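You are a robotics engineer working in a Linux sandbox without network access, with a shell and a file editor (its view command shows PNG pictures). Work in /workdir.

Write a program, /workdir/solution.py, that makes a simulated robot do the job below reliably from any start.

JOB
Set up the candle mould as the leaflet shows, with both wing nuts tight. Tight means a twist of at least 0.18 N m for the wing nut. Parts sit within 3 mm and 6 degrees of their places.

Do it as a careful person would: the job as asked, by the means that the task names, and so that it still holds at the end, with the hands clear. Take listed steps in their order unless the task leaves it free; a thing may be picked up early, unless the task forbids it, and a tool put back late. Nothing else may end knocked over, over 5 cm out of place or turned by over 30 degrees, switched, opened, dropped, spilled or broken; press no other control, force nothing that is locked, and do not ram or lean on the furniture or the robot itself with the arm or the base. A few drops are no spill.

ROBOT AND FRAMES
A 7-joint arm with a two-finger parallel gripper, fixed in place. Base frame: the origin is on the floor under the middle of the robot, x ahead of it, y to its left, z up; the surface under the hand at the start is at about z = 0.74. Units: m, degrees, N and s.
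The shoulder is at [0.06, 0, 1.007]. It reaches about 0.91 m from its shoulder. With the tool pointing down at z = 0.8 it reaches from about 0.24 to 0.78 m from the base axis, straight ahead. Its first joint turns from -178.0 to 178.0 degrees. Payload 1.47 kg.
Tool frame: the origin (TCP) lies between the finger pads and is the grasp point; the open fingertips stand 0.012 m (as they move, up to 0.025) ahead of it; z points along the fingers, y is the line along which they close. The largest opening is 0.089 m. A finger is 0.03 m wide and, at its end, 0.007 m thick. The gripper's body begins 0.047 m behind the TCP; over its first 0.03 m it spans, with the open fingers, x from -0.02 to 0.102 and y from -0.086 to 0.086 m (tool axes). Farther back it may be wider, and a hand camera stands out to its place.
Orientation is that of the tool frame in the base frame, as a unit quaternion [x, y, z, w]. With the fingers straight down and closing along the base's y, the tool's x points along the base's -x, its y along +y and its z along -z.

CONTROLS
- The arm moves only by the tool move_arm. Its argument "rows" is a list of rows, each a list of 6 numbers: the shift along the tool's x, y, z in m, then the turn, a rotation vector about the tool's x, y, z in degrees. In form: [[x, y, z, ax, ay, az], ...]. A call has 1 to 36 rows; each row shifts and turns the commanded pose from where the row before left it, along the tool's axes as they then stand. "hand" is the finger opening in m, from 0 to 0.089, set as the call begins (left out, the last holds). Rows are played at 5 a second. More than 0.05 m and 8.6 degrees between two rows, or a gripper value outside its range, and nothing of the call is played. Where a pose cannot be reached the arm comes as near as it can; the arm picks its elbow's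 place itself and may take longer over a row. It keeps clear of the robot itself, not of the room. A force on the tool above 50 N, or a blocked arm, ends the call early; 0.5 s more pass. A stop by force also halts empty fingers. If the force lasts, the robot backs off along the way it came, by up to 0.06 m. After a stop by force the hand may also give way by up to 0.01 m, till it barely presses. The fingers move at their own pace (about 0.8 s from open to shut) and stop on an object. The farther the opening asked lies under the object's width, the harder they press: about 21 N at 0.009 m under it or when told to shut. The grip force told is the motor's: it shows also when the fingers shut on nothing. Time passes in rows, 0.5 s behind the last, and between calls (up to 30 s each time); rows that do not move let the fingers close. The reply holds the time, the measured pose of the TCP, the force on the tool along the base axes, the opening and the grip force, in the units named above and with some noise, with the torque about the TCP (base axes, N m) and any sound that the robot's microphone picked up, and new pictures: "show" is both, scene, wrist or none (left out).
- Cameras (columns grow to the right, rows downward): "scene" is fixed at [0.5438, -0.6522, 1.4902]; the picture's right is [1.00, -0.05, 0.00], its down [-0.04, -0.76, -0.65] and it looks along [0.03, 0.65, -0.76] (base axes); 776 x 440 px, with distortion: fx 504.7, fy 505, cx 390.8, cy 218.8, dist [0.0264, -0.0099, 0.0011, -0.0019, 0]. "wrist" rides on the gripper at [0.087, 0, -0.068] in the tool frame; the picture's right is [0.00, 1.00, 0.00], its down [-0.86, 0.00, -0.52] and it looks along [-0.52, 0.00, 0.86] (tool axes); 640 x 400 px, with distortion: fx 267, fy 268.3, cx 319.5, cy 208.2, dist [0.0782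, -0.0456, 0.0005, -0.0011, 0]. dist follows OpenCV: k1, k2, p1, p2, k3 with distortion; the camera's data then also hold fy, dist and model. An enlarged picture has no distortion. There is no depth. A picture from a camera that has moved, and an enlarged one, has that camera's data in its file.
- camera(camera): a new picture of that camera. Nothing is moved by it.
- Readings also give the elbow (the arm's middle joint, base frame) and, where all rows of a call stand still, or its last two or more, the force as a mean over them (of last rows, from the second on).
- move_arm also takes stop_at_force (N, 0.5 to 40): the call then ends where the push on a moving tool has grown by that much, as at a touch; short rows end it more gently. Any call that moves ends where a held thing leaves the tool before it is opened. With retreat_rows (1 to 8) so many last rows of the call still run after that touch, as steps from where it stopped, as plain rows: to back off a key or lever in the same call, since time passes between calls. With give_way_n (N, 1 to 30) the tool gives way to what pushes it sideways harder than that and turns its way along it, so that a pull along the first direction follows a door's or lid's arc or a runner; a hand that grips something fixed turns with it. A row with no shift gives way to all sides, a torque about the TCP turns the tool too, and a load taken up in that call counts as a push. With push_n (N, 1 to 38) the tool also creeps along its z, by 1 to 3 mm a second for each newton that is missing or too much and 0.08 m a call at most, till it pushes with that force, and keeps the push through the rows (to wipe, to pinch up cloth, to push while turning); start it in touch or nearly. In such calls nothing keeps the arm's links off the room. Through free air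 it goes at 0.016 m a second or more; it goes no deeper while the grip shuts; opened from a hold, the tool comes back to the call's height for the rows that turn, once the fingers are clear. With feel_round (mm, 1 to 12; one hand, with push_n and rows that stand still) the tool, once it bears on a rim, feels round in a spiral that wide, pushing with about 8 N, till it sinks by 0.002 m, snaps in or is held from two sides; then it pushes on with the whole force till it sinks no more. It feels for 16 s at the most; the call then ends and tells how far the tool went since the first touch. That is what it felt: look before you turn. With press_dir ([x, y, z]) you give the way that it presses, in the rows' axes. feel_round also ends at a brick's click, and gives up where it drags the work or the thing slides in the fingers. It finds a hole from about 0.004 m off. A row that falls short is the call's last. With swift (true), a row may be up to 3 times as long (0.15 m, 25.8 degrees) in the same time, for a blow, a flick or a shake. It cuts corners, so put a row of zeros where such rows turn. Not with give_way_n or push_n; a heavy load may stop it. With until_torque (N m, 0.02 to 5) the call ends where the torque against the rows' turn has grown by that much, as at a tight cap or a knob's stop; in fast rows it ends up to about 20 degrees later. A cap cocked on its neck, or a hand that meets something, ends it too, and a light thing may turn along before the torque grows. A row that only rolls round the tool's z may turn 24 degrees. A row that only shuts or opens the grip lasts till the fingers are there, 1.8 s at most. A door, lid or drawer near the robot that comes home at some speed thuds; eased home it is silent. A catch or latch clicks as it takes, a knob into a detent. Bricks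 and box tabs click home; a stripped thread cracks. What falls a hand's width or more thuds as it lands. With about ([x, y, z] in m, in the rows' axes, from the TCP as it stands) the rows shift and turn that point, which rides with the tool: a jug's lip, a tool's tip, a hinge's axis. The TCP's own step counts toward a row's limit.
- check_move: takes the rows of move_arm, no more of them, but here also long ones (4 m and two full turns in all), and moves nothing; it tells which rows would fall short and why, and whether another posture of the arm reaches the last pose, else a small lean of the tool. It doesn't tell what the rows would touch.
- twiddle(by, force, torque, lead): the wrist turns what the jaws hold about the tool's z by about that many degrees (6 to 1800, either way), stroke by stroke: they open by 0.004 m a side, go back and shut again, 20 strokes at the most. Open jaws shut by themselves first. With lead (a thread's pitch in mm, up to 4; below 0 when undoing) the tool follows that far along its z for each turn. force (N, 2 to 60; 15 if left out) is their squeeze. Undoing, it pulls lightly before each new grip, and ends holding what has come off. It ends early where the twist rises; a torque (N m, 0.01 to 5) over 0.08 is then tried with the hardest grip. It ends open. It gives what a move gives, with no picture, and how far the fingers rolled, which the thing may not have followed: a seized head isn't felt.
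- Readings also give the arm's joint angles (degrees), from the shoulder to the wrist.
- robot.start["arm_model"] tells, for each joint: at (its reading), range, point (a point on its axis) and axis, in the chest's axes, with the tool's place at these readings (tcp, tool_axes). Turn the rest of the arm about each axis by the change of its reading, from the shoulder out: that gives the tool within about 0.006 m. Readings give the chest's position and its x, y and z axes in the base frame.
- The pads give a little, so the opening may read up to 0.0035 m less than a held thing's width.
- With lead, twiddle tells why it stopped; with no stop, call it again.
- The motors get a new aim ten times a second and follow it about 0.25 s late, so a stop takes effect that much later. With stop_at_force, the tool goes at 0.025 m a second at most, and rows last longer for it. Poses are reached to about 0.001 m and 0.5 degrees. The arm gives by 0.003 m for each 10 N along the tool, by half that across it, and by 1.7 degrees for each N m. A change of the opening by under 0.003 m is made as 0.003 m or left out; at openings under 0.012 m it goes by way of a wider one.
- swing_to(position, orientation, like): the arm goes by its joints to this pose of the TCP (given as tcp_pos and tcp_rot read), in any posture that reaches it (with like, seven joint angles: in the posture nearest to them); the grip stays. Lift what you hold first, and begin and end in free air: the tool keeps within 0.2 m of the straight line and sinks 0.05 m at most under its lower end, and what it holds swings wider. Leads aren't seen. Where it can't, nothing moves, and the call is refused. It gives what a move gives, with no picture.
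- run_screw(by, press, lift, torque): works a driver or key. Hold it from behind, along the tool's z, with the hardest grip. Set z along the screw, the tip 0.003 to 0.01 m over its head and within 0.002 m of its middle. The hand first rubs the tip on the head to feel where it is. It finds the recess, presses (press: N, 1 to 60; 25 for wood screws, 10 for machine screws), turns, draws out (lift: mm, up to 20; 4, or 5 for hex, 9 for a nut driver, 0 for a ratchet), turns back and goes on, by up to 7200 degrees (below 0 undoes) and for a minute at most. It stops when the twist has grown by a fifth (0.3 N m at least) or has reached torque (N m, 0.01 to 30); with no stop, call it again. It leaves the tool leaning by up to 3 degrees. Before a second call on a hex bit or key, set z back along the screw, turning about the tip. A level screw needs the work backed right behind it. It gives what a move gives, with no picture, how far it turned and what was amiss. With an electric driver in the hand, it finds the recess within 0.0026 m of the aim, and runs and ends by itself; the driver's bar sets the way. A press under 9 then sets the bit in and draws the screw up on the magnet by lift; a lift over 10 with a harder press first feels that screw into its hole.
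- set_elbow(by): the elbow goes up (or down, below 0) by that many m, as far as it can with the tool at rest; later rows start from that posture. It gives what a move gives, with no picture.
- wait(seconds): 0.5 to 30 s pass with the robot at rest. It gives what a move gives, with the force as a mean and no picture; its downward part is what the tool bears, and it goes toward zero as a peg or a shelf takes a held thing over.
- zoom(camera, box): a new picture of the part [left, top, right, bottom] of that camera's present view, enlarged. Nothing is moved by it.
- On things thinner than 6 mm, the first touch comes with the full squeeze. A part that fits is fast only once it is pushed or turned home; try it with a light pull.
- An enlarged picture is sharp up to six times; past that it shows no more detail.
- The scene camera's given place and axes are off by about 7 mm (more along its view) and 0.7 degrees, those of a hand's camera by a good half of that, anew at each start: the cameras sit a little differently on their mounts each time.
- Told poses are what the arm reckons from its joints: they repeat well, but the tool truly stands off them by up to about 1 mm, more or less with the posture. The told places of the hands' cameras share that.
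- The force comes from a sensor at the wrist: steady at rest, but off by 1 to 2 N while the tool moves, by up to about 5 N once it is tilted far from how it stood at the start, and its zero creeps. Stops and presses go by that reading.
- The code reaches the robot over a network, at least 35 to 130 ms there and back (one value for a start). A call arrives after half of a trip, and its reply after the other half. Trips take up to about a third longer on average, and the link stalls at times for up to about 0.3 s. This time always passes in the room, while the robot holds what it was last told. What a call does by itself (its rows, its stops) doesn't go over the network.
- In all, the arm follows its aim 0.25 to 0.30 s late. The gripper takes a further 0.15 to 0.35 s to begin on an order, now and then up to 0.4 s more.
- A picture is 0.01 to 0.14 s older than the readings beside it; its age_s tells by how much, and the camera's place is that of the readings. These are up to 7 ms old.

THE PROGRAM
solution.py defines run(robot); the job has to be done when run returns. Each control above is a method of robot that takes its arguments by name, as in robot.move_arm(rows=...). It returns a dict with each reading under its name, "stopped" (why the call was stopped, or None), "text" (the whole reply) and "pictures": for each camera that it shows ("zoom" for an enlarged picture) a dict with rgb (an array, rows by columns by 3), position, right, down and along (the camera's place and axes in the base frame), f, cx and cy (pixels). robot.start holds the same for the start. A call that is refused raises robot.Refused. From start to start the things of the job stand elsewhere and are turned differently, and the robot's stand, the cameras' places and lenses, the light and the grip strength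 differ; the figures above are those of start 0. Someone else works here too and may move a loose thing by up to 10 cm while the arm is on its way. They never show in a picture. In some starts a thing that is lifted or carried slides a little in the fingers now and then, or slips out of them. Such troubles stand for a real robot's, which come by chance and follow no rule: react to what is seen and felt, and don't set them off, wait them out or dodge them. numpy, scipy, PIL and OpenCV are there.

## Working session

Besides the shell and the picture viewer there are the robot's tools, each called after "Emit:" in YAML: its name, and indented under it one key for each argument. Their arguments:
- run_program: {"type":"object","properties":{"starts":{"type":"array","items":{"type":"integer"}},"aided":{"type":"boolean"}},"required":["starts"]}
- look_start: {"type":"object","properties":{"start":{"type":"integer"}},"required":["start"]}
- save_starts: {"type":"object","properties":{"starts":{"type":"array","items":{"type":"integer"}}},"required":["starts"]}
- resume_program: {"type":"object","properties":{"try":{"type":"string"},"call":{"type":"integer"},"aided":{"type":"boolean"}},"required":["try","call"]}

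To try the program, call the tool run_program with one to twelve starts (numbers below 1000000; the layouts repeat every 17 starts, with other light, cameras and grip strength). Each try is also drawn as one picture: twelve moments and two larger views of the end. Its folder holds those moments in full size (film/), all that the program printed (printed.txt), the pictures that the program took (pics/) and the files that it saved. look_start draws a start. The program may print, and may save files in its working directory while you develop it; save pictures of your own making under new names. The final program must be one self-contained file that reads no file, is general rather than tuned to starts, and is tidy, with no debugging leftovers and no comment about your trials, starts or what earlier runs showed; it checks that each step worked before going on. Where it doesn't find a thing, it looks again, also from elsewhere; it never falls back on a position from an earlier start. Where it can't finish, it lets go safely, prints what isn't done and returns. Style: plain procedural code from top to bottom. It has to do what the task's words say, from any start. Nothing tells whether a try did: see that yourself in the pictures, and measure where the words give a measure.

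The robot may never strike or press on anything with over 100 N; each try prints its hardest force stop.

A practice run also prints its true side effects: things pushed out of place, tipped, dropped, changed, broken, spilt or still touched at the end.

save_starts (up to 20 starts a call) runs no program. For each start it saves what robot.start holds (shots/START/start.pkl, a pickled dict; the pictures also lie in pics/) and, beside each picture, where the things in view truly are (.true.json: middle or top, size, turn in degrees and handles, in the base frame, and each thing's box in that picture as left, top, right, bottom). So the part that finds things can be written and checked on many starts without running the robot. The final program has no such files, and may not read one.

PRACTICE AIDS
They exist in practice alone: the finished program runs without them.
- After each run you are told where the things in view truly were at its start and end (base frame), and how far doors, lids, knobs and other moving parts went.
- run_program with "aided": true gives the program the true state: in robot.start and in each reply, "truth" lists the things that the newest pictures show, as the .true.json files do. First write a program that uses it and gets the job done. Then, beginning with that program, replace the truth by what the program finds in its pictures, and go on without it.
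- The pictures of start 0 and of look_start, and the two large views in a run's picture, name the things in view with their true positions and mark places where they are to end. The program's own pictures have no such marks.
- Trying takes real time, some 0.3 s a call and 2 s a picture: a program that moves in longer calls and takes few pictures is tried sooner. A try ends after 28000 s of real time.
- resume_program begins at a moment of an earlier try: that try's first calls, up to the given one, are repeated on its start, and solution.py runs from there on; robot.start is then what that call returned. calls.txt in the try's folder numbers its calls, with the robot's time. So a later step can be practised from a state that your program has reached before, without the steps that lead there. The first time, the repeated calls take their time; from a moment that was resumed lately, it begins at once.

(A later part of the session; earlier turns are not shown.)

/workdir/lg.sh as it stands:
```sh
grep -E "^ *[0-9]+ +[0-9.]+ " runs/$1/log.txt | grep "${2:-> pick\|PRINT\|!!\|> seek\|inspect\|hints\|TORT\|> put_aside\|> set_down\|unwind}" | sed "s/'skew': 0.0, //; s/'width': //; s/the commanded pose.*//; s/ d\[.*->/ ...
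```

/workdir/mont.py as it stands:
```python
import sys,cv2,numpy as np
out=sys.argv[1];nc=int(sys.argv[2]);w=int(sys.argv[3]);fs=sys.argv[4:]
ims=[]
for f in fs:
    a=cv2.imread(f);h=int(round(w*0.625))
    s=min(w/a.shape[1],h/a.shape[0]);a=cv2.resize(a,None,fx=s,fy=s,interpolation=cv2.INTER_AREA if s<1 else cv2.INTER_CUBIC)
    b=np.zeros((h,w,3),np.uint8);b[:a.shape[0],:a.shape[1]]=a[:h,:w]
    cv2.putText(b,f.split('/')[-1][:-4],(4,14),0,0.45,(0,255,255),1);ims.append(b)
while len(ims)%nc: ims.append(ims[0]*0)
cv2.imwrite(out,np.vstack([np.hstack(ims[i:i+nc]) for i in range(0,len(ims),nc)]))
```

Emit:
run_program:
  starts: [146,147,148,149,150,151,152,153]
  aided: true

```text
start 146: the program ran to its end; ended at 873 s after 411 calls; force stops 0; side effects: none; picture: runs/028_start146/film.png
truly, at the start (base frame, m): round seal middle [0.609, -0.274, 0.752], turned -108.0 degrees; round mould tube middle [0.691, 0.397, 0.78], turned 61.0 degrees; wick pin middle [0.546, 0.373, 0.797], turned 114.0 degrees; square seal middle [0.489, -0.196, 0.752], turned -123.0 degrees; square mould tube middle [0.448, 0.114, 0.78], turned -16.0 degrees; wick pin middle [0.566, 0.328, 0.797], turned 114.0 degrees; six-sided seal middle [0.717, -0.191, 0.752], turned -37.0 degrees; six-sided mould tube middle [0.873, 0.355, 0.78], turned 171.0 degrees; wick pin middle [0.586, 0.282, 0.797], turned 114.0 degrees; wick bridge middle [0.736, 0.006, 0.747], turned 78.0 degrees; wing nut middle [0.509, -0.117, 0.748], turned -35.0 degrees; wing nut middle [0.478, 0.047, 0.748], turned 111.0 degrees; mould base middle [0.605, 0.05, 0.81], turned -90.0 degrees; pin block middle [0.566, 0.328, 0.748], turned -66.0 degrees
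truly, at the end (base frame, m): round seal middle [0.606, 0.118, 0.767], turned -160.0 degrees; round mould tube middle [0.606, 0.118, 0.811], turned 92.0 degrees; wick pin middle [0.605, -0.018, 0.821], turned -30.0 degrees; square seal middle [0.605, 0.05, 0.767], turned 90.0 degrees; square mould tube middle [0.605, 0.05, 0.811], turned -90.0 degrees; wick pin middle [0.605, 0.05, 0.821], turned 29.0 degrees; six-sided seal middle [0.605, -0.018, 0.767], turned -30.0 degrees; six-sided mould tube middle [0.605, -0.017, 0.811], turned 30.0 degrees; wick pin middle [0.606, 0.118, 0.821], turned 160.0 degrees; wick bridge middle [0.605, 0.05, 0.858], turned 90.0 degrees; wing nut middle [0.605, 0.169, 0.881], turned 15.0 degrees; wing nut middle [0.605, -0.069, 0.881], turned 0.0 degrees; mould base middle [0.605, 0.05, 0.81], turned -90.0 degrees
trying again: the square tube slipped out of the fingers
trying again: the six-sided tube slipped out of the fingers
trying again: the bridge slipped out of the fingers
trying again: the second nut slipped out of the fingers
the mould is set up and both nuts are tight
calls 411 pics 124 cpu 170 time 873.1 [] [2, 2]

start 147: the program ran to its end; ended at 1954 s after 906 calls; force stops 0; side effects: none; picture: runs/028_start147/film.png
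truly, at the start (base frame, m): round seal middle [0.608, -0.394, 0.752], turned -19.0 degrees; round mould tube middle [0.738, 0.255, 0.78], turned -22.0 degrees; wick pin middle [0.55, 0.287, 0.797], turned 123.0 degrees; square seal middle [0.707, -0.144, 0.752], turned 41.0 degrees; square mould tube middle [0.681, 0.349, 0.78], turned -16.0 degrees; wick pin middle [0.577, 0.245, 0.797], turned 123.0 degrees; six-sided seal middle [0.402, -0.264, 0.752], turned -93.0 degrees; six-sided mould tube middle [0.851, 0.287, 0.78], turned 123.0 degrees; wick pin middle [0.605, 0.203, 0.797], turned 123.0 degrees; wick bridge middle [0.727, 0.041, 0.747], turned -80.0 degrees; wing nut middle [0.488, -0.115, 0.748], turned -26.0 degrees; wing nut middle [0.596, -0.203, 0.748], turned -84.0 degrees
truly, at the end (base frame, m): round seal middle [0.605, 0.068, 0.768], turned 85.0 degrees; round mould tube middle [0.606, 0.069, 0.811], turned -74.0 degrees; wick pin middle [0.605, -0.068, 0.821], turned 30.0 degrees; square seal middle [0.605, 0.0, 0.767], turned 0.0 degrees; square mould tube middle [0.606, 0.0, 0.811], turned 1.0 degrees; wick pin middle [0.605, 0.0, 0.821], turned 150.0 degrees; six-sided seal middle [0.605, -0.068, 0.767], turned 30.0 degrees; six-sided mould tube middle [0.606, -0.068, 0.811], turned 30.0 degrees; wick pin middle [0.606, 0.068, 0.821], turned -146.0 degrees; wick bridge middle [0.605, -0.001, 0.858], turned 90.0 degrees; wing nut middle [0.605, 0.119, 0.881], turned 0.0 degrees; wing nut middle [0.605, -0.119, 0.881], turned 164.0 degrees; mould base middle [0.605, 0.0, 0.81], turned -90.0 degrees; pin block middle [0.577, 0.245, 0.748], turned -57.0 degrees; leaflet middle [0.894, -0.01, 0.873], turned -94.0 degrees
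trying again: the round tube slipped out of the fingers
trying again: the six-sided tube slipped out of the fingers
trying again: the bridge slipped out of the fingers
the mould is set up and both nuts are tight
calls 906 pics 260 cpu 273 time 1953.8 [] [2, 2]

start 148: the program ran to its end; ended at 2509 s after 944 calls; force stops 0; side effects: none; picture: runs/028_start148/film.png
truly, at the start (base frame, m): round seal middle [0.584, -0.136, 0.752], turned -123.0 degrees; round mould tube middle [0.789, 0.08, 0.78], turned 107.0 degrees; wick pin middle [0.638, 0.525, 0.797], turned 85.0 degrees; square seal middle [0.661, -0.01, 0.752], turned -12.0 degrees; square mould tube middle [0.534, 0.427, 0.78], turned 0.0 degrees; wick pin middle [0.634, 0.476, 0.797], turned 85.0 degrees; six-sided seal middle [0.735, -0.127, 0.752], turned -58.0 degrees; six-sided mould tube middle [0.461, 0.218, 0.78], turned -121.0 degrees; wick pin middle [0.63, 0.426, 0.797], turned 85.0 degrees; wick bridge middle [0.696, 0.233, 0.747], turned -80.0 degrees; wing nut middle [0.417, 0.146, 0.748], turned -154.0 degrees; wing nut middle [0.426, -0.002, 0.748], turned -42.0 degrees; mould base middle [0.605, 0.2, 0.81], turned -90.0 degrees
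truly, at the end (base frame, m): round seal middle [0.605, 0.268, 0.767], turned -50.0 degrees; round mould tube middle [0.606, 0.268, 0.811], turned -160.0 degrees; wick pin middle [0.605, 0.133, 0.821], turned -15.0 degrees; square seal middle [0.605, 0.2, 0.767], turned 90.0 degrees; square mould tube middle [0.606, 0.201, 0.811], turned 90.0 degrees; wick pin middle [0.605, 0.2, 0.821], turned 45.0 degrees; six-sided seal middle [0.605, 0.132, 0.767], turned 150.0 degrees; six-sided mould tube middle [0.606, 0.133, 0.811], turned -150.0 degrees; wick pin middle [0.605, 0.269, 0.821], turned 100.0 degrees; wick bridge middle [0.604, 0.2, 0.858], turned -90.0 degrees; wing nut middle [0.417, 0.146, 0.748], turned -154.0 degrees; wing nut middle [0.509, -0.095, 0.75], turned -16.0 degrees; mould base middle [0.605, 0.2, 0.81], turned -90.0 degrees
trying again: the six-sided tube slipped out of the fingers
trying again: the bridge slipped out of the fingers
trying again: the arm was stopped on its way: out of reach, approached as far as the arm can
trying again: the arm was stopped on its way: out of reach, approached as far as the arm can
trying again: the bridge slipped out of the fingers
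trying again: the second nut slipped out of the fingers
not in place: first nut, second nut - not tight: first nut, second nut
calls 944 pics 272 cpu 924 time 2508.8 ['first nut', 'second nut'] [0, 0]

start 149: the program ran to its end; ended at 677 s after 352 calls; force stops 0; side effects: none; picture: runs/028_start149/film.png
truly, at the start (base frame, m): round seal middle [0.624, -0.34, 0.752], turned -105.0 degrees; round mould tube middle [0.764, 0.312, 0.78], turned -8.0 degrees; wick pin middle [0.561, 0.423, 0.797], turned 82.0 degrees; square seal middle [0.509, 0.135, 0.752], turned -47.0 degrees; square mould tube middle [0.819, 0.418, 0.78], turned 26.0 degrees; wick pin middle [0.554, 0.373, 0.797], turned 82.0 degrees; six-sided seal middle [0.481, 0.056, 0.752], turned -7.0 degrees; six-sided mould tube middle [0.744, 0.133, 0.78], turned 8.0 degrees; wick pin middle [0.547, 0.324, 0.797], turned 82.0 degrees; wick bridge middle [0.753, -0.109, 0.747], turned 58.0 degrees; wing nut middle [0.476, -0.091, 0.748], turned 137.0 degrees; wing nut middle [0.599, -0.166, 0.748], turned 40.0 degrees; mould base middle [0.605, 0.1, 0.81], turned -90.0 degrees; pin block middle [0.554, 0.373, 0.748], turned -98.0 degrees
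truly, at the end (base frame, m): round seal middle [0.606, 0.168, 0.767], turned 5.0 degrees; round mould tube middle [0.606, 0.168, 0.811], turned 62.0 degrees; wick pin middle [0.606, 0.032, 0.821], turned 90.0 degrees; square seal middle [0.605, 0.1, 0.767], turned 90.0 degrees; square mould tube middle [0.606, 0.1, 0.811], turned -90.0 degrees; wick pin middle [0.605, 0.101, 0.821], turned 45.0 degrees; six-sided seal middle [0.605, 0.032, 0.768], turned 30.0 degrees; six-sided mould tube middle [0.606, 0.033, 0.811], turned 90.0 degrees; wick pin middle [0.606, 0.168, 0.821], turned 110.0 degrees; wick bridge middle [0.604, 0.1, 0.858], turned 90.0 degrees; wing nut middle [0.605, -0.019, 0.881], turned -179.0 degrees; wing nut middle [0.605, 0.219, 0.881], turned 15.0 degrees; mould base middle [0.605, 0.1, 0.81], turned -90.0 degrees
trying again: the six-sided tube slipped out of the fingers
trying again: the bridge slipped out of the fingers
the mould is set up and both nuts are tight
calls 352 pics 106 cpu 114 time 676.6 [] [2, 2]

start 150: the program ran to its end; ended at 814 s after 381 calls; force stops 0; side effects: none; picture: runs/028_start150/film.png
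truly, at the start (base frame, m): round seal middle [0.58, -0.3, 0.752], turned -164.0 degrees; round mould tube middle [0.655, 0.342, 0.78], turned 164.0 degrees; wick pin middle [0.497, 0.195, 0.797], turned 61.0 degrees; square seal middle [0.489, 0.01, 0.752], turned -18.0 degrees; square mould tube middle [0.572, 0.183, 0.78], turned -168.0 degrees; wick pin middle [0.473, 0.152, 0.797], turned 61.0 degrees; six-sided seal middle [0.661, -0.261, 0.752], turned 36.0 degrees; six-sided mould tube middle [0.662, 0.189, 0.78], turned -120.0 degrees; wick pin middle [0.449, 0.108, 0.797], turned 61.0 degrees; wick bridge middle [0.716, -0.048, 0.747], turned -98.0 degrees; wing nut middle [0.367, -0.275, 0.748], turned -18.0 degrees; wing nut middle [0.491, -0.46, 0.748], turned -151.0 degrees; mould base middle [0.605, -0.05, 0.81], turned -90.0 degrees; pin block middle [0.473, 0.152, 0.748], turned -119.0 degrees
truly, at the end (base frame, m): round seal middle [0.605, 0.019, 0.767], turned -175.0 degrees; round mould tube middle [0.606, 0.018, 0.811], turned -140.0 degrees; wick pin middle [0.606, -0.118, 0.821], turned -31.0 degrees; square seal middle [0.605, -0.05, 0.767], turned 90.0 degrees; square mould tube middle [0.605, -0.05, 0.811], turned 90.0 degrees; wick pin middle [0.606, -0.05, 0.821], turned 30.0 degrees; six-sided seal middle [0.605, -0.118, 0.767], turned -150.0 degrees; six-sided mould tube middle [0.606, -0.118, 0.811], turned -90.0 degrees; wick pin middle [0.606, 0.019, 0.821], turned 109.0 degrees; wick bridge middle [0.605, -0.05, 0.858], turned 90.0 degrees; wing nut middle [0.605, 0.069, 0.881], turned 17.0 degrees; wing nut middle [0.605, -0.169, 0.881], turned 164.0 degrees; mould base middle [0.605, -0.05, 0.81], turned -90.0 degrees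; pin block middle [0.473, 0.151, 0.748], turned -119.0 degrees
trying again: the six-sided tube slipped out of the fingers
trying again: the bridge slipped out of the fingers
trying again: the first nut slipped out of the fingers
the mould is set up and both nuts are tight
calls 381 pics 118 cpu 195 time 813.8 [] [2, 2]

start 151: the program ran to its end; ended at 623 s after 284 calls; force stops 0; side effects: cm tube0 on the floor; picture: runs/028_start151/film.png
truly, at the start (base frame, m): round seal middle [0.642, -0.325, 0.752], turned -39.0 degrees; round mould tube middle [0.501, 0.32, 0.78], turned 92.0 degrees; wick pin middle [0.582, 0.335, 0.797], turned 112.0 degrees; square seal middle [0.461, 0.001, 0.752], turned 13.0 degrees; square mould tube middle [0.437, 0.208, 0.78], turned 29.0 degrees; wick pin middle [0.601, 0.288, 0.797], turned 112.0 degrees; six-sided seal middle [0.504, -0.144, 0.752], turned -169.0 degrees; six-sided mould tube middle [0.723, 0.187, 0.78], turned 94.0 degrees; wick pin middle [0.62, 0.242, 0.797], turned 112.0 degrees; wick bridge middle [0.728, -0.01, 0.747], turned -89.0 degrees; wing nut middle [0.799, -0.071, 0.748], turned -49.0 degrees; wing nut middle [0.605, -0.246, 0.748], turned 45.0 degrees; mould base middle [0.605, 0.05, 0.81], turned -90.0 degrees; pin block middle [0.601, 0.288, 0.748], turned -68.0 degrees
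truly, at the end (base frame, m): round seal middle [0.605, 0.118, 0.768], turned 61.0 degrees; wick pin middle [0.606, -0.018, 0.821], turned -30.0 degrees; square seal middle [0.606, 0.05, 0.768], turned 90.0 degrees; square mould tube middle [0.437, 0.208, 0.78], turned 29.0 degrees; wick pin middle [0.607, 0.05, 0.822], turned 47.0 degrees; six-sided seal middle [0.605, -0.018, 0.767], turned -90.0 degrees; six-sided mould tube middle [0.723, 0.187, 0.78], turned 94.0 degrees; wick pin middle [0.606, 0.118, 0.821], turned 155.0 degrees; wick bridge middle [0.728, -0.01, 0.747], turned -89.0 degrees; wing nut middle [0.799, -0.071, 0.748], turned -49.0 degrees; wing nut middle [0.605, -0.246, 0.748], turned 45.0 degrees; mould base middle [0.605, 0.05, 0.81], turned -90.0 degrees; pin block middle [0.601, 0.289, 0.748], turned -68.0 degrees
trying again: the round tube slipped out of the fingers
giving up: the round tube was not found
not in place: round tube, square tube, six-sided tube, bridge, first nut, second nut - not tight: first nut, second nut
calls 284 pics 104 cpu 131 time 623.1 ['round tube', 'square tube', 'six-sided tube', 'bridge', 'first nut', 'second nut'] [0, 0]

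start 152: the program ran to its end; ended at 1981 s after 1017 calls; force stops 0; side effects: none; picture: runs/028_start152/film.png
truly, at the start (base frame, m): round seal middle [0.764, -0.012, 0.752], turned 136.0 degrees; round mould tube middle [0.782, 0.379, 0.78], turned 99.0 degrees; wick pin middle [0.612, 0.35, 0.797], turned 73.0 degrees; square seal middle [0.636, -0.338, 0.752], turned -86.0 degrees; square mould tube middle [0.572, 0.476, 0.78], turned 104.0 degrees; wick pin middle [0.598, 0.302, 0.797], turned 73.0 degrees; six-sided seal middle [0.661, -0.148, 0.752], turned -79.0 degrees; six-sided mould tube middle [0.759, 0.2, 0.78], turned -38.0 degrees; wick pin middle [0.583, 0.254, 0.797], turned 73.0 degrees; wick bridge middle [0.48, 0.103, 0.747], turned 100.0 degrees; wing nut middle [0.549, -0.121, 0.748], turned -151.0 degrees; wing nut middle [0.712, -0.225, 0.748], turned -110.0 degrees; pin block middle [0.598, 0.302, 0.748], turned -107.0 degrees; mould base middle [0.605, 0.05, 0.81], turned -90.0 degrees
truly, at the end (base frame, m): round seal middle [0.605, 0.118, 0.767], turned -145.0 degrees; round mould tube middle [0.782, 0.379, 0.78], turned 99.0 degrees; wick pin middle [0.432, -0.271, 0.746], turned 145.0 degrees; square seal middle [0.605, 0.051, 0.767], turned -180.0 degrees; square mould tube middle [0.572, 0.476, 0.78], turned 104.0 degrees; wick pin middle [0.605, 0.051, 0.821], turned 30.0 degrees; six-sided seal middle [0.605, -0.018, 0.768], turned 90.0 degrees; six-sided mould tube middle [0.759, 0.2, 0.78], turned -38.0 degrees; wick pin middle [0.606, 0.119, 0.821], turned 95.0 degrees; wick bridge middle [0.48, 0.103, 0.747], turned 100.0 degrees; wing nut middle [0.549, -0.121, 0.748], turned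 -151.0 degrees; wing nut middle [0.712, -0.225, 0.748], turned -110.0 degrees; mould base middle [0.605, 0.05, 0.81], turned -90.0 degrees; pin block middle [0.598, 0.302, 0.748], turned -107.0 degrees
trying again: the six-sided seal could not be lined up
trying again: the six-sided seal slipped out of the fingers
trying again: the six-sided pin slipped out of the fingers
trying again: the six-sided pin could not be lined up
trying again: the six-sided pin could not be lined up
trying again: the six-sided pin slipped out of the fingers
trying again: the six-sided pin slipped out of the fingers
trying again: the six-sided pin could not be lined up
trying again: the six-sided pin slipped out of the fingers
trying again: the six-sided pin could not be lined up
trying again: the six-sided pin slipped out of the fingers
not in place: six-sided pin, round tube, square tube, six-sided tube, bridge, first nut, second nut - not tight: first nut, second nut
calls 1017 pics 226 cpu 233 time 1980.6 ['round tube', 'square tube', 'six-sided pin', 'six-sided tube', 'bridge', 'first nut', 'second nut'] [0, 0]

start 153: the program ran to its end; ended at 768 s after 401 calls; force stops 0; side effects: none; picture: runs/028_start153/film.png
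truly, at the start (base frame, m): round seal middle [0.644, -0.338, 0.752], turned -49.0 degrees; round mould tube middle [0.863, 0.264, 0.78], turned -135.0 degrees; wick pin middle [0.536, 0.219, 0.797], turned 85.0 degrees; square seal middle [0.481, -0.086, 0.752], turned -27.0 degrees; square mould tube middle [0.599, 0.434, 0.78], turned 152.0 degrees; wick pin middle [0.531, 0.17, 0.797], turned 85.0 degrees; six-sided seal middle [0.705, -0.207, 0.752], turned 88.0 degrees; six-sided mould tube middle [0.673, 0.188, 0.78], turned 22.0 degrees; wick pin middle [0.527, 0.12, 0.797], turned 85.0 degrees; wick bridge middle [0.812, 0.023, 0.747], turned -100.0 degrees; wing nut middle [0.551, -0.304, 0.748], turned 125.0 degrees; wing nut middle [0.514, -0.195, 0.748], turned 124.0 degrees; mould base middle [0.655, 0.0, 0.81], turned -90.0 degrees; pin block middle [0.531, 0.17, 0.748], turned -95.0 degrees
truly, at the end (base frame, m): round seal middle [0.655, 0.068, 0.767], turned -28.0 degrees; round mould tube middle [0.656, 0.068, 0.811], turned -58.0 degrees; wick pin middle [0.656, -0.068, 0.821], turned -30.0 degrees; square seal middle [0.655, 0.0, 0.767], turned -90.0 degrees; square mould tube middle [0.656, 0.0, 0.811], turned -180.0 degrees; wick pin middle [0.655, 0.0, 0.821], turned 30.0 degrees; six-sided seal middle [0.655, -0.068, 0.767], turned 90.0 degrees; six-sided mould tube middle [0.656, -0.068, 0.811], turned 90.0 degrees; wick pin middle [0.656, 0.068, 0.821], turned 125.0 degrees; wick bridge middle [0.655, 0.0, 0.858], turned -90.0 degrees; wing nut middle [0.655, 0.119, 0.881], turned 15.0 degrees; wing nut middle [0.655, -0.119, 0.881], turned 166.0 degrees; mould base middle [0.655, 0.0, 0.81], turned -90.0 degrees; pin block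 middle [0.531, 0.17, 0.748], turned -95.0 degrees
trying again: the six-sided tube slipped out of the fingers
trying again: the round tube slipped out of the fingers
trying again: the bridge slipped out of the fingers
trying again: the bridge slipped out of the fingers
the mould is set up and both nuts are tight
calls 401 pics 127 cpu 131 time 768.1 [] [2, 2]
```

```bash
cd /workdir && sh lg.sh 028_start147 "> pick\|PRINT\|!!\|inspect\|TORT\|> put_aside\|> set_down\|unwind" | sed -n '/pick bridge/,$p' | cut -c1-150 | awk 'NR<=22 || NR>=62' | head -50
```

```text
 268  527.8  > pick bridge {0.02, 'cost': 0.075, 'total': 4.865}final>seat
 277  543.6    TORTURE bridge 14 27 T[651.7  13.8 926.4] tilt179.7 yaw26.4
 278  545.2  PRINT trying again: the bridge slipped out of the fingers
 290  587.0      < inspect bridge [667.8  43.5 764.5] = True pic94 share 0.82 -> T[668.5  36.6 763.7] tilt75.6 yaw-172.0 TRUE [667.  44. 765.]
 290  587.0  > pick bridge {0.015, 'cost': 6.436, 'total': 8.619}spare
 297  605.4  > pick bridge {0.015, 'cost': 6.406, 'total': 8.59}spare
 304  615.4  > pick bridge {0.015, 'cost': 7.371, 'total': 9.58}spare
 311  625.9  > pick bridge {0.015, 'cost': 7.479, 'total': 9.705}spare
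 318  636.9  > pick bridge {0.015, 'cost': 8.197, 'total': 10.434}spare
 325  646.9  > pick bridge {0.015, 'cost': 7.755, 'total': 10.004}spare
 332  656.8  > pick bridge {0.015, 'cost': 9.896, 'total': 12.141}spare
 339  666.8  > pick bridge {0.015, 'cost': 7.969, 'total': 10.221}spare
 357  725.5      < inspect bridge [669.4  37.9 765. ] = True pic109 share 0.86 -> T[669.4  44.  767.8] tilt114.8 yaw3.3 TRUE [669.  39. 765.]
 357  725.5  > pick bridge {0.012, 'cost': 7.686, 'total': 9.941}spare
 364  746.1  > set_down T[ 432.9 -268.6  770.3] tilt163.9 yaw-2.7
 381  795.2      < inspect bridge [ 432.  -259.5  749.8] = True pic116 share 0.86 -> T[ 430.7 -265.7  748.7] tilt86.5 yaw172.9 TRUE [ 432. -259.  750.
 381  795.2  > pick bridge {0.015, 'cost': 4.051, 'total': 6.276}spare
 387  807.8  > set_down T[ 429.3 -273.4  752. ] tilt36.5 yaw136.9
 403  845.1      < inspect bridge [ 440.8 -265.5  749.8] = True pic123 share 0.93 -> T[ 445.2 -260.1  748.9] tilt89.3 yaw-43.2 TRUE [ 441. -265.  750.
 403  845.1  > pick bridge {0.015, 'cost': 3.516, 'total': 5.94}spare
 410  859.6  > set_down T[ 435.6 -267.4  763.1] tilt139.3 yaw-49.2
 427  898.1      < inspect bridge [ 441.9 -263.9  749.7] = True pic130 share 0.93 -> T[ 436.4 -268.2  749.1] tilt90.5 yaw130.9 TRUE [ 442. -263.  750.
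 695 1495.5  > unwind
 710 1530.7      < inspect bridge [ 438.5 -260.   749.8] = True pic207 share 0.94 -> T[ 435.2 -265.5  748.5] tilt89.3 yaw153.8 TRUE [ 438. -259.  750.
 710 1530.7  > pick bridge {0.015, 'cost': 3.51, 'total': 5.689}spare
 717 1545.2  > set_down T[ 429.8 -274.1  752.4] tilt39.3 yaw147.8
 721 1554.2  > unwind
 736 1589.6      < inspect bridge [ 442.5 -259.8  749.7] = True pic214 share 0.95 -> T[ 438.4 -265.3  749.3] tilt90.0 yaw147.7 TRUE [ 443. -259.  750.
 736 1589.6  > pick bridge {0.015, 'cost': 3.402, 'total': 5.524}spare
 743 1604.1  > set_down T[ 429.4 -273.9  752.5] tilt40.0 yaw141.7
 760 1642.4      < inspect bridge [ 439.9 -263.1  749.8] = True pic221 share 0.93 -> T[ 443.7 -257.4  749.4] tilt89.3 yaw-38.2 TRUE [ 440. -263.  750.
 760 1642.4  > pick bridge {0.015, 'cost': 3.513, 'total': 5.808}spare
 767 1656.6  > set_down T[ 435.3 -267.1  763.1] tilt139.3 yaw-44.2
 785 1695.9      < inspect bridge [ 442.8 -261.5  749.8] = True pic228 share 0.93 -> T[ 437.8 -266.3  749.3] tilt90.3 yaw135.9 TRUE [ 443. -261.  750.
 785 1695.9  > pick bridge {0.015, 'cost': 3.354, 'total': 5.775}spare
 792 1710.9  > set_down T[ 428.7 -273.3  752.5] tilt40.3 yaw129.9
 796 1720.0  > unwind
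 811 1754.6      < inspect bridge [ 442.1 -263.3  749.8] = True pic235 share 0.93 -> T[ 436.7 -267.8  749. ] tilt90.2 yaw130.1 TRUE [ 442. -263.  750.
 811 1754.6  > pick bridge {0.015, 'cost': 3.364, 'total': 5.677}spare
 818 1769.6  > set_down T[ 430.2 -274.4  752.5] tilt40.2 yaw154.1
 822 1778.8  > unwind
 837 1814.1      < inspect bridge [ 432.  -274.2  746.8] = True pic242 share 0.95 -> T[ 431.6 -273.7  737.6] tilt0.1 yaw154.1 TRUE [ 432. -274.  747.]
 837 1814.1  > pick bridge {0.02, 'cost': 0.587, 'total': 5.378}final>seat
 866 1879.5  > pick first nut {0.04, 'cost': 0.368, 'total': 2.051}final>seat
 884 1911.5  > pick second nut {0.04, 'cost': 4.498, 'total': 6.196}final>seat
 906 1953.8  PRINT the mould is set up and both nuts are tight
 906 1953.8  PRINT calls 906 pics 260 cpu 273 time 1953.8 [] [2, 2]
```

```bash
cd /workdir && sh lg.sh 028_start148 "> pick\|PRINT\|!!\|inspect\|TORT\|> put_aside\|> set_down" | sed -n '/pick bridge/,$p' | cut -c1-150 | head -75
```

```text
 256  472.6  > pick bridge {0.02, 'cost': 3.638, 'total': 3.984}move
 263  487.3  > set_down T[401.8 307.8 739.4] tilt0.0 yaw-139.7
 265  492.0    TORTURE bridge 12 24 T[509.3 311.9 925.3] tilt164.7 yaw5.4
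 266  493.6  PRINT trying again: the bridge slipped out of the fingers
 278  535.5      < inspect bridge [533.  307.5 761.4] = True pic86 share 0.84 -> T[532.3 300.3 761.5] tilt91.5 yaw176.4 TRUE [533. 308. 762.]
 278  535.5  > pick bridge {0.015, 'cost': 5.424, 'total': 7.523}spare
 284  552.8  > set_down T[398.6 311.1 757.8] tilt41.7 yaw38.4
 303  596.5      < inspect bridge [408.3 300.  749.5] = True pic93 share 0.86 -> T[412.  294.1 750.1] tilt89.4 yaw-140.9 TRUE [408. 300. 750.]
 303  596.5  > pick bridge {0.015, 'cost': 3.486, 'total': 5.81}spare
 310  610.6  > set_down T[405.4 304.9 762.7] tilt139.4 yaw-128.9
 321  629.7      !! None ['out of reach, approached as far as the arm can: row 28 (row 28: joint 1 at its end (1 is at the shoulder); short by 0.008 m
 323  641.8  PRINT trying again: the arm was stopped on its way: out of reach, approached as far as the arm can
 335  670.1      < inspect bridge [410.2 300.4 749.5] = True pic102 share 0.89 -> T[414.6 295.  750.4] tilt88.1 yaw-129.0 TRUE [410. 300. 750.]
 335  670.1  > pick bridge {0.015, 'cost': 3.721, 'total': 5.993}spare
 341  683.0  > set_down T[404.4 303.9 762.5] tilt138.1 yaw-147.0
 361  724.1      < inspect bridge [406.6 297.  749.5] = True pic109 share 0.90 -> T[409.9 290.5 750. ] tilt91.1 yaw-147.0 TRUE [407. 297. 750.]
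 363  729.2  > pick bridge {0.015, 'cost': 3.262, 'total': 5.425}spare
 369  740.2  > set_down T[405.1 304.5 752. ] tilt41.1 yaw-135.0
 385  777.2      < inspect bridge [392.  316.7 749.4] = True pic116 share 0.86 -> T[396.4 311.2 750.4] tilt89.0 yaw-134.8 TRUE [392. 317. 750.]
 385  777.2  > pick bridge {0.015, 'cost': 3.551, 'total': 5.941}spare
 391  790.4  > set_down T[404.  303.7 762.7] tilt139.0 yaw-152.8
 409  830.3      < inspect bridge [404.6 298.1 749.5] = True pic123 share 0.92 -> T[407.3 291.2 750.1] tilt91.3 yaw-152.6 TRUE [405. 298. 750.]
 409  830.3  > pick bridge {0.015, 'cost': 3.254, 'total': 5.383}spare
 416  844.9  > set_down T[404.6 304.4 762.8] tilt141.3 yaw-140.6
 435  884.8      < inspect bridge [407.4 300.4 749.5] = True pic130 share 0.86 -> T[411.2 294.4 749.7] tilt89.7 yaw-140.8 TRUE [408. 300. 750.]
 435  884.8  > pick bridge {0.015, 'cost': 3.431, 'total': 5.757}spare
 442  899.0  > set_down T[405.4 305.  762.7] tilt139.7 yaw-128.8
 453  918.2      !! None ['out of reach, approached as far as the arm can: row 27 (row 27: joint 1 at its end (1 is at the shoulder); short by 0.003 m
 455  930.0  PRINT trying again: the arm was stopped on its way: out of reach, approached as far as the arm can
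 467  958.5      < inspect bridge [410.6 300.2 749.5] = True pic139 share 0.89 -> T[404.4 304.  750.6] tilt91.8 yaw51.2 TRUE [411. 300. 750.]
 467  958.5  > pick bridge {0.015, 'cost': 3.197, 'total': 5.491}spare
 473  971.4  > set_down T[399.3 311.7 752. ] tilt41.8 yaw33.2
 492 1012.1      < inspect bridge [407.8 297.7 749.4] = True pic146 share 0.90 -> T[411.1 291.2 750.4] tilt91.1 yaw-146.8 TRUE [408. 298. 750.]
 494 1017.3  > pick bridge {0.015, 'cost': 3.271, 'total': 5.439}spare
 500 1028.4  > set_down T[405.1 304.6 752. ] tilt41.1 yaw-134.8
 501 1028.4    !! stopped in row 5: the held thing left the tool; 
 501 1030.1  PRINT trying again: the bridge slipped out of the fingers
 513 1057.8      < inspect bridge [390.6 321.  746.4] = True pic153 share 0.94 -> T[390.2 320.4 739.4] tilt1.2 yaw34.0 TRUE [391. 321. 747.]
 513 1057.8  > pick bridge {0.02, 'cost': 0.002, 'total': 4.719}final>seat
 530 1093.2  > pick second nut {0.04, 'cost': 1.159, 'total': 2.884}final>seat
 540 1117.6    TORTURE second nut 24 37 T[589.6  21.6 913.7] tilt123.8 yaw31.0
 541 1118.9  PRINT trying again: the second nut slipped out of the fingers
 556 1179.3      < inspect second nut [657.4  -9.2 749.2] = True pic165 share 0.79 -> T[657.5  -9.5 760.8] tilt178.7 yaw-26.5 TRUE [417. 146. 748.] [6
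 556 1179.3  > pick second nut {0.018, 'cost': 1.068, 'total': 1.105}spare
 562 1199.1  > set_down T[510.1 -95.5 759.3] tilt178.7 yaw21.5
 580 1266.8      < inspect second nut [508.9 -96.7 749.2] = True pic172 share 0.76 -> T[509.1 -96.9 759.8] tilt179.4 yaw20.7 TRUE [417. 146. 748.] [50
 580 1266.8  > pick second nut {0.018, 'cost': 1.118, 'total': 1.121}spare
 587 1282.2  > set_down T[509.9 -95.7 759.1] tilt179.4 yaw-21.3
 605 1353.0      < inspect second nut [510.  -96.5 749.2] = True pic179 share 0.74 -> T[509.9 -96.3 759.9] tilt178.8 yaw-21.0 TRUE [417. 146. 748.] [5
 605 1353.0  > pick second nut {0.018, 'cost': 1.172, 'total': 1.178}spare
 612 1369.3  > set_down T[509.9 -95.8 759.2] tilt178.8 yaw-33.0
 630 1438.4      < inspect second nut [510.1 -95.  749.2] = True pic186 share 0.77 -> T[510.  -94.9 759.7] tilt178.9 yaw149.4 TRUE [417. 146. 748.] [5
 630 1438.4  > pick second nut {0.018, 'cost': 1.149, 'total': 1.159}spare
 637 1455.0  > set_down T[509.9 -95.8 759.2] tilt178.9 yaw137.4
 655 1524.4      < inspect second nut [509.8 -95.7 749.2] = True pic193 share 0.76 -> T[509.9 -95.6 759.6] tilt178.4 yaw-40.1 TRUE [417. 146. 748.] [5
 655 1524.4  > pick second nut {0.018, 'cost': 1.193, 'total': 1.21}spare
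 662 1541.4  > set_down T[509.9 -95.9 759.3] tilt178.4 yaw-52.1
 680 1610.8      < inspect second nut [510.5 -96.  750.1] = True pic200 share 0.78 -> T[510.8 -96.1 760.1] tilt179.7 yaw130.1 TRUE [417. 146. 748.] [5
 680 1610.8  > pick second nut {0.018, 'cost': 1.082, 'total': 1.084}spare
 687 1626.9  > set_down T[510.  -95.6 759. ] tilt179.7 yaw178.1
 705 1697.4      < inspect second nut [509.2 -96.  749.2] = True pic207 share 0.77 -> T[509.  -96.1 759.7] tilt178.9 yaw-3.2 TRUE [417. 146. 748.] [50
 705 1697.4  > pick second nut {0.018, 'cost': 1.162, 'total': 1.176}spare
 712 1713.4  > set_down T[510.  -95.8 759.1] tilt178.9 yaw-15.2
 730 1782.8      < inspect second nut [510.3 -95.7 750.3] = True pic214 share 0.77 -> T[510.2 -95.7 760.2] tilt178.1 yaw-13.1 TRUE [417. 146. 748.] [5
 730 1782.8  > pick second nut {0.018, 'cost': 1.234, 'total': 1.254}spare
 737 1804.2  > set_down T[510.  -96.  759.3] tilt178.1 yaw-25.1
 755 1873.7      < inspect second nut [509.9 -95.6 749.2] = True pic221 share 0.76 -> T[509.8 -95.7 760.1] tilt179.0 yaw-22.8 TRUE [417. 146. 748.] [5
 755 1873.7  > pick second nut {0.018, 'cost': 1.158, 'total': 1.163}spare
 762 1890.5  > set_down T[509.9 -95.8 759.1] tilt179.0 yaw-34.8
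 780 1960.1      < inspect second nut [510.4 -95.  749.2] = True pic228 share 0.76 -> T[510.3 -94.9 759.9] tilt178.7 yaw-34.2 TRUE [417. 146. 748.] [5
 780 1960.1  > pick second nut {0.018, 'cost': 1.169, 'total': 1.178}spare
 787 1976.4  > set_down T[509.9 -95.9 759.2] tilt178.7 yaw-46.2
 805 2045.5      < inspect second nut [509.8 -95.7 750.3] = True pic235 share 0.77 -> T[510.  -95.4 760. ] tilt179.1 yaw-43.3 TRUE [417. 146. 748.] [5
 805 2045.5  > pick second nut {0.018, 'cost': 1.082, 'total': 1.108}spare
 812 2062.2  > set_down T[510.  -95.8 759.2] tilt179.1 yaw-25.3
```

```bash
cd /workdir && grep -E "^ *(29[0-9]|30[0-4]|33[3-9]|34[0-5]) " runs/028_start147/log.txt | cut -c1-185 | grep -v "travel\|elbow" | head -40; python mont.py m.png 3 640 runs/028_start147/v/093.jpg runs/028_start147/v/094.jpg runs/028_start147/v/095.jpg
```

```text
 290  587.0      refresh bridge pic94 share 0.82 d[ 0. -0.  0.] r[0.1 0.1 0. ] T[668.5  36.6 763.7] tilt75.6 yaw-172.0
 290  587.0      < inspect bridge [667.8  43.5 764.5] = True pic94 share 0.82 d[ 0. -0.  0.] r[0.1 0.1 0. ] T[668.5  36.6 763.7] tilt75.6 yaw-172.0 -> T[668.5  36.6 763.7] tilt75.6 yaw-
 290  587.0  > pick bridge {'width': 0.015, 'cost': 6.436, 'total': 8.619}spare
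 292  597.5    refresh bridge pic95 share 0.81 d[ 0.5  0.3 -0. ] r[-0.  0. -0.] T[669.   36.9 763.7] tilt75.6 yaw-172.0
 292  597.5    refresh bridge pic95 share 0.81 d[ 0.  0. -0.] r[-0.  0. -0.] T[669.1  36.9 763.7] tilt75.6 yaw-172.1
 294  600.5    < sink 0.0300 6 0.0050 [172.   24.1 984.8] = False z795.6 err[ 0.1 -0.  -0.1] F[0.1, 0.3, 0.3] w0.0218 g0.0 J[20, 51, -25, 72, 20, 71, -14]
 295  602.1    < set_hand 0.0000 = None z800.1 err[1.8 1.9 4.4] F[0.0, 2.2, 5.9] w0.0 g21.9 J[21, 50, -25, 72, 20, 71, -14]
 296  604.0    < set_hand 0.0220 = None z800.4 err[1.8 2.  4.7] F[0.0, 0.4, 0.1] w0.0218 g0.0 J[21, 50, -25, 72, 20, 71, -14]
 297  605.4  < pick = False 
 297  605.4  > pick bridge {'width': 0.015, 'cost': 6.406, 'total': 8.59}spare
 299  607.3    refresh bridge pic96 share 0.80 d[ 0.3 -1.8 -0. ] r[ 0.  -0.  -1.7] T[669.4  35.1 763.7] tilt75.6 yaw-173.7
 299  607.3    refresh bridge pic96 share 0.82 d[-0.1 -0.  -0. ] r[ 0. -0. -0.] T[669.3  35.1 763.7] tilt75.6 yaw-173.7
 301  610.3    < sink 0.0300 6 0.0050 [172.   24.  984.8] = False z795.7 err[0.7 0.7 0.1] F[0.0, 0.4, 0.2] w0.0218 g0.1 J[20, 51, -25, 72, 19, 70, -12]
 302  612.1    < set_hand 0.0000 = None z800.3 err[2.4 2.  4.7] F[0.0, 2.3, 6.5] w0.0 g22.0 J[20, 50, -25, 72, 19, 70, -12]
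 303  613.9    < set_hand 0.0220 = None z800.5 err[2.4 2.1 4.9] F[-0.1, 0.7, 0.0] w0.0218 g0.0 J[20, 50, -25, 72, 19, 70, -12]
 304  615.4  < pick = False 
 304  615.4  > pick bridge {'width': 0.015, 'cost': 7.371, 'total': 9.58}spare
 334  658.7    refresh bridge pic101 share 0.78 d[-0.3 -0.5 -0. ] r[-0.   0.  -0.4] T[669.5  32.8 763.6] tilt75.6 yaw-176.4
 334  658.7    refresh bridge pic101 share 0.78 d[-0.1 -0.  -0. ] r[ 0.  0. -0.] T[669.4  32.8 763.6] tilt75.6 yaw-176.4
 336  661.7    < sink 0.0300 6 0.0050 [173.2  12.2 984.8] = False z793.5 err[0.5 0.2 0.2] F[0.0, 0.5, 0.2] w0.0218 g0.0 J[14, 56, -19, 61, 16, 75, -7]
 337  663.4    < set_hand 0.0000 = None z798.7 err[1.8 0.9 5.4] F[-0.8, 1.6, 7.0] w0.0 g22.0 J[14, 56, -19, 61, 16, 74, -7]
 338  665.4    < set_hand 0.0220 = None z798.9 err[1.8 1.  5.6] F[-0.1, 0.8, 0.1] w0.0218 g0.0 J[14, 55, -19, 61, 16, 74, -7]
 339  666.8  < pick = False 
 339  666.8  > pick bridge {'width': 0.015, 'cost': 7.969, 'total': 10.221}spare
 341  668.7    refresh bridge pic102 share 0.38 d[ 4.  -0.5  0. ] r[ 0.   0.  -0.2] T[673.4  32.3 763.6] tilt75.6 yaw-176.6
 341  668.7    > seek bridge
```

View /workdir/m.png

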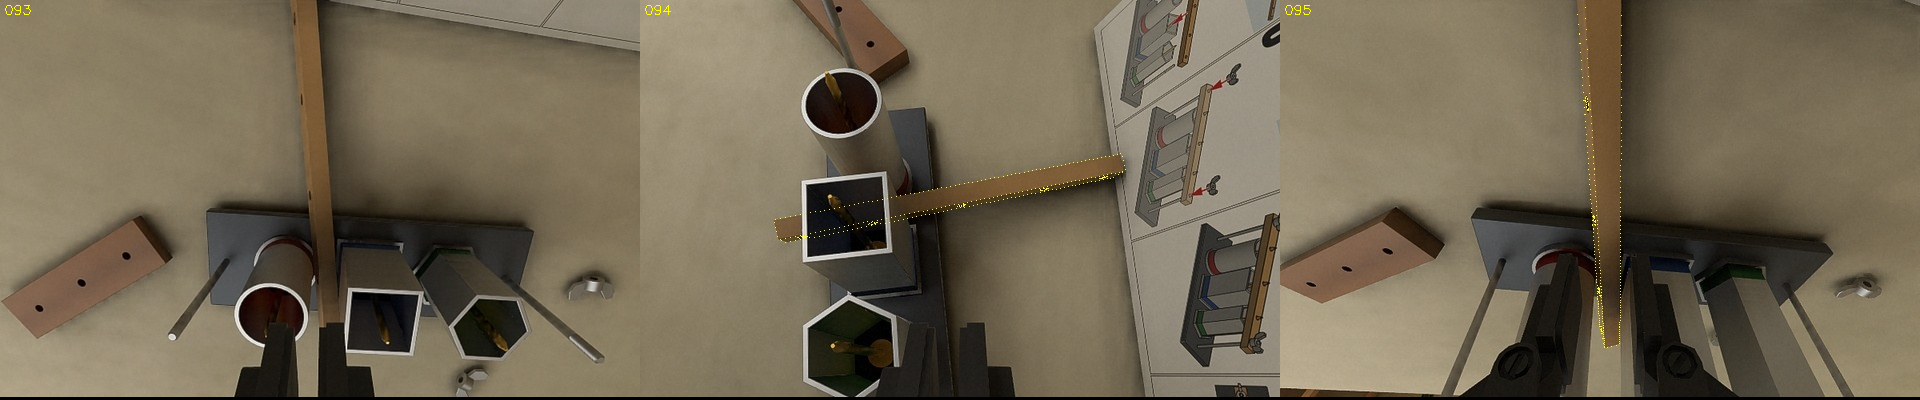

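```bash
cd /workdir && sh lg.sh 028_start152 "> pick\|PRINT\|!!\|inspect\|TORT\|> put_aside\|> set_down" | cut -c1-140 | head -60
```

```text
  29   64.1    < inspect first nut [ 550.  -124.   739.8] = True pic14 share 0.85 -> T[ 553.1 -130.4  748.2] tilt89.8 yaw-151.4 TRUE [ 549. 
  33   74.7    < inspect second nut [ 712.  -232.   739.8] = True pic16 share 0.81 -> T[ 720.7 -229.2  748.4] tilt90.0 yaw-110.0 TRUE [ 549.
  33   74.7  > pick square seal {0.046, 'cost': 0.003, 'total': 4.314}final>seat
  57  118.5  > pick round seal {0.046, 'cost': 0.548, 'total': 4.533}final>seat
  79  154.7  > pick six-sided seal {0.046, 'cost': 1.082, 'total': 4.801}final>seat
  98  186.6  PRINT trying again: the six-sided seal could not be lined up
  98  186.6  > put_aside
  98  186.6    > set_down T[ 432.1 -270.4  739.8] tilt0.0 yaw24.1
 104  200.5  > pick six-sided seal {0.046, 'cost': 1.082, 'total': 4.794}final>seat
 111  210.1    !! stopped in row 24: the held thing left the tool; 
 111  215.9  PRINT trying again: the six-sided seal slipped out of the fingers
 127  280.8      < inspect six-sided seal [598.2  18.8 782.1] = True pic42 share 0.73 -> T[598.2   9.2 790.4] tilt130.0 yaw157.6 TRUE [605. 
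 127  280.8  > pick six-sided seal {0.046, 'cost': 4.303, 'total': 13.038}move
 134  302.6  > set_down T[ 424.8 -280.5  766.3] tilt90.0 yaw144.0
 140  314.6  > pick six-sided seal {0.046, 'cost': 2.939, 'total': 5.73}move
 156  350.4      < inspect six-sided seal [ 420.5 -262.7  762.8] = True pic51 share 0.76 -> T[ 413.5 -273.1  762.8] tilt89.5 yaw145.6 TRUE [
 158  357.0  > pick six-sided seal {0.053, 'cost': 5.352, 'total': 9.131}move
 164  369.6  > set_down T[ 432.1 -270.4  739.8] tilt0.0 yaw144.0
 170  380.4  > pick six-sided seal {0.046, 'cost': 1.082, 'total': 4.794}final>seat
 193  418.7  > pick six-sided pin {0.005, 'cost': 0.0, 'total': 0.018}final>seat
 203  436.7    TORTURE six-sided pin 9 16 T[703.3 -20.7 893.7] tilt179.9 yaw-46.2
 204  438.3  PRINT trying again: the six-sided pin slipped out of the fingers
 216  466.9      < inspect six-sided pin [716.5  -2.2 746.6] = True pic67 share 0.86 -> T[710.6  37.1 750.1] tilt94.5 yaw9.3 TRUE [719. -15.
 216  466.9  > pick square pin {0.005, 'cost': 0.0, 'total': 0.0}final>seat
 234  498.2  > pick round pin {0.005, 'cost': 0.0, 'total': 0.012}final>seat
 251  525.8  > pick six-sided pin {0.005, 'cost': 2.44, 'total': 7.924}final>seat
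 258  540.7  PRINT trying again: the six-sided pin could not be lined up
 258  540.7  PRINT trying again: the six-sided pin could not be lined up
 258  540.7  > put_aside
 258  540.7    > set_down T[ 463.2 -227.7  751.2] tilt95.2 yaw-36.0
 264  552.4  > pick six-sided pin {0.005, 'cost': 0.082, 'total': 0.391}final
 271  562.8  > set_down T[ 401.1 -313.1  751.2] tilt95.2 yaw144.0
 277  576.1  > pick six-sided pin {0.005, 'cost': 0.081, 'total': 0.39}final
 284  586.4  > set_down T[ 437.2 -268.6  751.2] tilt95.2 yaw-42.0
 290  599.7  > pick six-sided pin {0.005, 'cost': 0.082, 'total': 0.391}final
 297  609.7  > set_down T[ 401.1 -313.1  751.2] tilt95.2 yaw144.0
 303  622.9  > pick six-sided pin {0.005, 'cost': 0.082, 'total': 0.391}final
 310  633.1  > set_down T[ 437.2 -268.6  751.2] tilt95.2 yaw-42.0
 316  646.3  > pick six-sided pin {0.005, 'cost': 0.082, 'total': 0.391}final
 323  656.6  > set_down T[ 401.1 -313.1  751.2] tilt95.2 yaw144.0
 329  669.6  > pick six-sided pin {0.005, 'cost': 0.082, 'total': 0.391}final
 336  679.7  > set_down T[ 437.2 -268.6  751.2] tilt95.2 yaw-42.0
 342  693.0  > pick six-sided pin {0.005, 'cost': 0.082, 'total': 0.39}final
 349  703.3  > set_down T[ 401.1 -313.1  751.2] tilt95.2 yaw144.0
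 350  703.3    !! stopped in row 9: the held thing left the tool; 
 350  705.9  PRINT trying again: the six-sided pin slipped out of the fingers
 364  738.4      < inspect six-sided pin [ 403.8 -294.4  746.4] = True pic100 share 0.88 -> T[ 411.8 -253.4  750.6] tilt94.4 yaw74.7 TRUE [ 
 371  753.7  > pick six-sided pin {0.005, 'cost': 0.026, 'total': 0.335}final
 378  766.9  > set_down T[ 401.1 -313.1  751.2] tilt95.2 yaw-126.0
 384  779.4  > pick six-sided pin {0.005, 'cost': 0.082, 'total': 0.39}final
 391  789.8  > set_down T[ 437.2 -268.6  751.2] tilt95.2 yaw48.0
 397  803.3  > pick six-sided pin {0.005, 'cost': 0.082, 'total': 0.391}final
 404  813.5  > set_down T[ 401.1 -313.1  751.2] tilt95.2 yaw-126.0
 410  826.7  > pick six-sided pin {0.005, 'cost': 0.082, 'total': 0.39}final
 417  836.7  > set_down T[ 437.2 -268.6  751.2] tilt95.2 yaw48.0
 422  850.7  > pick six-sided pin {0.005, 'cost': 0.082, 'total': 0.39}final
 429  860.8  > set_down T[ 401.1 -313.1  751.2] tilt95.2 yaw-126.0
 435  873.9  > pick six-sided pin {0.005, 'cost': 0.082, 'total': 0.391}final
 442  884.1  > set_down T[ 437.2 -268.6  751.2] tilt95.2 yaw48.0
 448  897.4  > pick six-sided pin {0.005, 'cost': 0.082, 'total': 0.39}final
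```

```bash
cd /workdir && grep -E "^ *(8[6-9]|9[0-8]|25[5-8]) " runs/028_start152/log.txt | cut -c1-250 | grep -v elbow; ls runs/028_start152
```

```text
  86  167.7  < pick = True 
  86  167.7  > insert six-sided seal T[68.  0. 15.] tilt0.0 yaw-120.0
  87  173.2    < travel T[605.1 -16.  821.5] tilt170.2 yaw90.0 = None z820.9 err[-0.3  0.1 -0.5] F[0.7, 0.2, 0.4] w0.0411 g25.6 J[2, 25, -1, 109, -13, 47, -78]
  88  173.2    < measure_load pic30 = True pic30 share 0.84 d[0.  0.4 0.1] r[ 0.3 -0.1  0. ] T[604.9 -17.6 792.4] tilt0.5 yaw146.8 held [ 3.4  0.4 28.3] vs plan [1.1 0.4 0. ] [-0.2 -0.3 -0.1]
  88  173.2    refresh base pic30 share 0.90 d[0.  0.2 0. ] r[-0.  0.  0.] T[605.   50.2 739.8] tilt0.1 yaw-90.0
  90  175.2    < measure_load pic31 = True pic31 share 0.78 d[-0.   1.3  0.6] r[0.7 0.  0. ] T[604.4 -17.5 772.9] tilt0.5 yaw146.8 held [ 3.  -0.  28.3] vs plan [ 0.7 -0.  -0. ] [-0.1 -0.1 -0. ]
  90  175.2    refresh base pic31 share 0.91 d[-0.  -0.1  0. ] r[-0.  0. -0.] T[605.   50.  739.8] tilt0.1 yaw-90.0
  92  179.8    < sink 0.0112 4 0.0015 = True z790.6 err[-0.4  0.2  0. ] F[0.6, 0.2, 0.9] w0.0411 g27.2 J[2, 28, -1, 110, -14, 43, -78]
  95  181.9    < measure_load pic32 = True pic32 share 0.85 d[-0.   0.3  0.2] r[ 0.2 -0.  -0. ] T[604.3 -18.2 769.9] tilt10.7 yaw147.5 held [ 3.4  0.2 31.1] vs plan [1.1 0.2 2.8] [  0.1 -10.5  -0.1]
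  95  181.9    refresh base pic32 share 0.93 d[-0.   0.1 -0.1] r[-0.  0. -0.] T[605.   50.1 739.7] tilt0.1 yaw-90.0
  97  185.6    < sink 0.0112 4 0.0015 = True z797.5 err[-0.6 -0.4  0. ] F[0.5, 0.3, 1.8] w0.0408 g27.1 J[-6, 27, 4, 110, -2, 42, -90]
  98  186.6  PRINT trying again: the six-sided seal could not be lined up
  98  186.6  > put_aside
  98  186.6    > set_down T[ 432.1 -270.4  739.8] tilt0.0 yaw24.1
 255  535.1    < sink 0.0260 6 0.0050 [   0.    0. 1000.] = False z770.3 err[ 0.1  0.3 -0.6] F[0.1, -0.2, 0.4] w0.0207 g0.1 J[5, 57, -17, 62, 19, 66, 67]
 256  537.2    < sink 0.0100 2.5000 0.0010 [   0.    0. 1000.] = True z766.9 err[0.8 0.4 0. ] F[-0.1, -0.4, 0.5] w0.0207 g0.1 J[5, 58, -17, 62, 19, 66, 67]
 257  538.6    < set_hand 0.0000 = None z766.8 err[ 0.8  0.4 -0.1] F[0.0, -0.6, -0.2] w0.0048 g26.5 J[5, 58, -17, 62, 19, 66, 67]
 258  540.7  < pick = True 
 258  540.7  > insert six-sided pin T[ 0.  0. 13.] tilt0.0 yaw-90.0
 258  540.7  PRINT trying again: the six-sided pin could not be lined up
 258  540.7  > insert six-sided pin T[ 0.  0. 13.] tilt0.0 yaw-90.0
 258  540.7  PRINT trying again: the six-sided pin could not be lined up
 258  540.7  > put_aside
 258  540.7    > set_down T[ 463.2 -227.7  751.2] tilt95.2 yaw-36.0
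calls.txt
film
film.png
log.txt
pics
pics.pkl
printed.txt
solution.py
v
```

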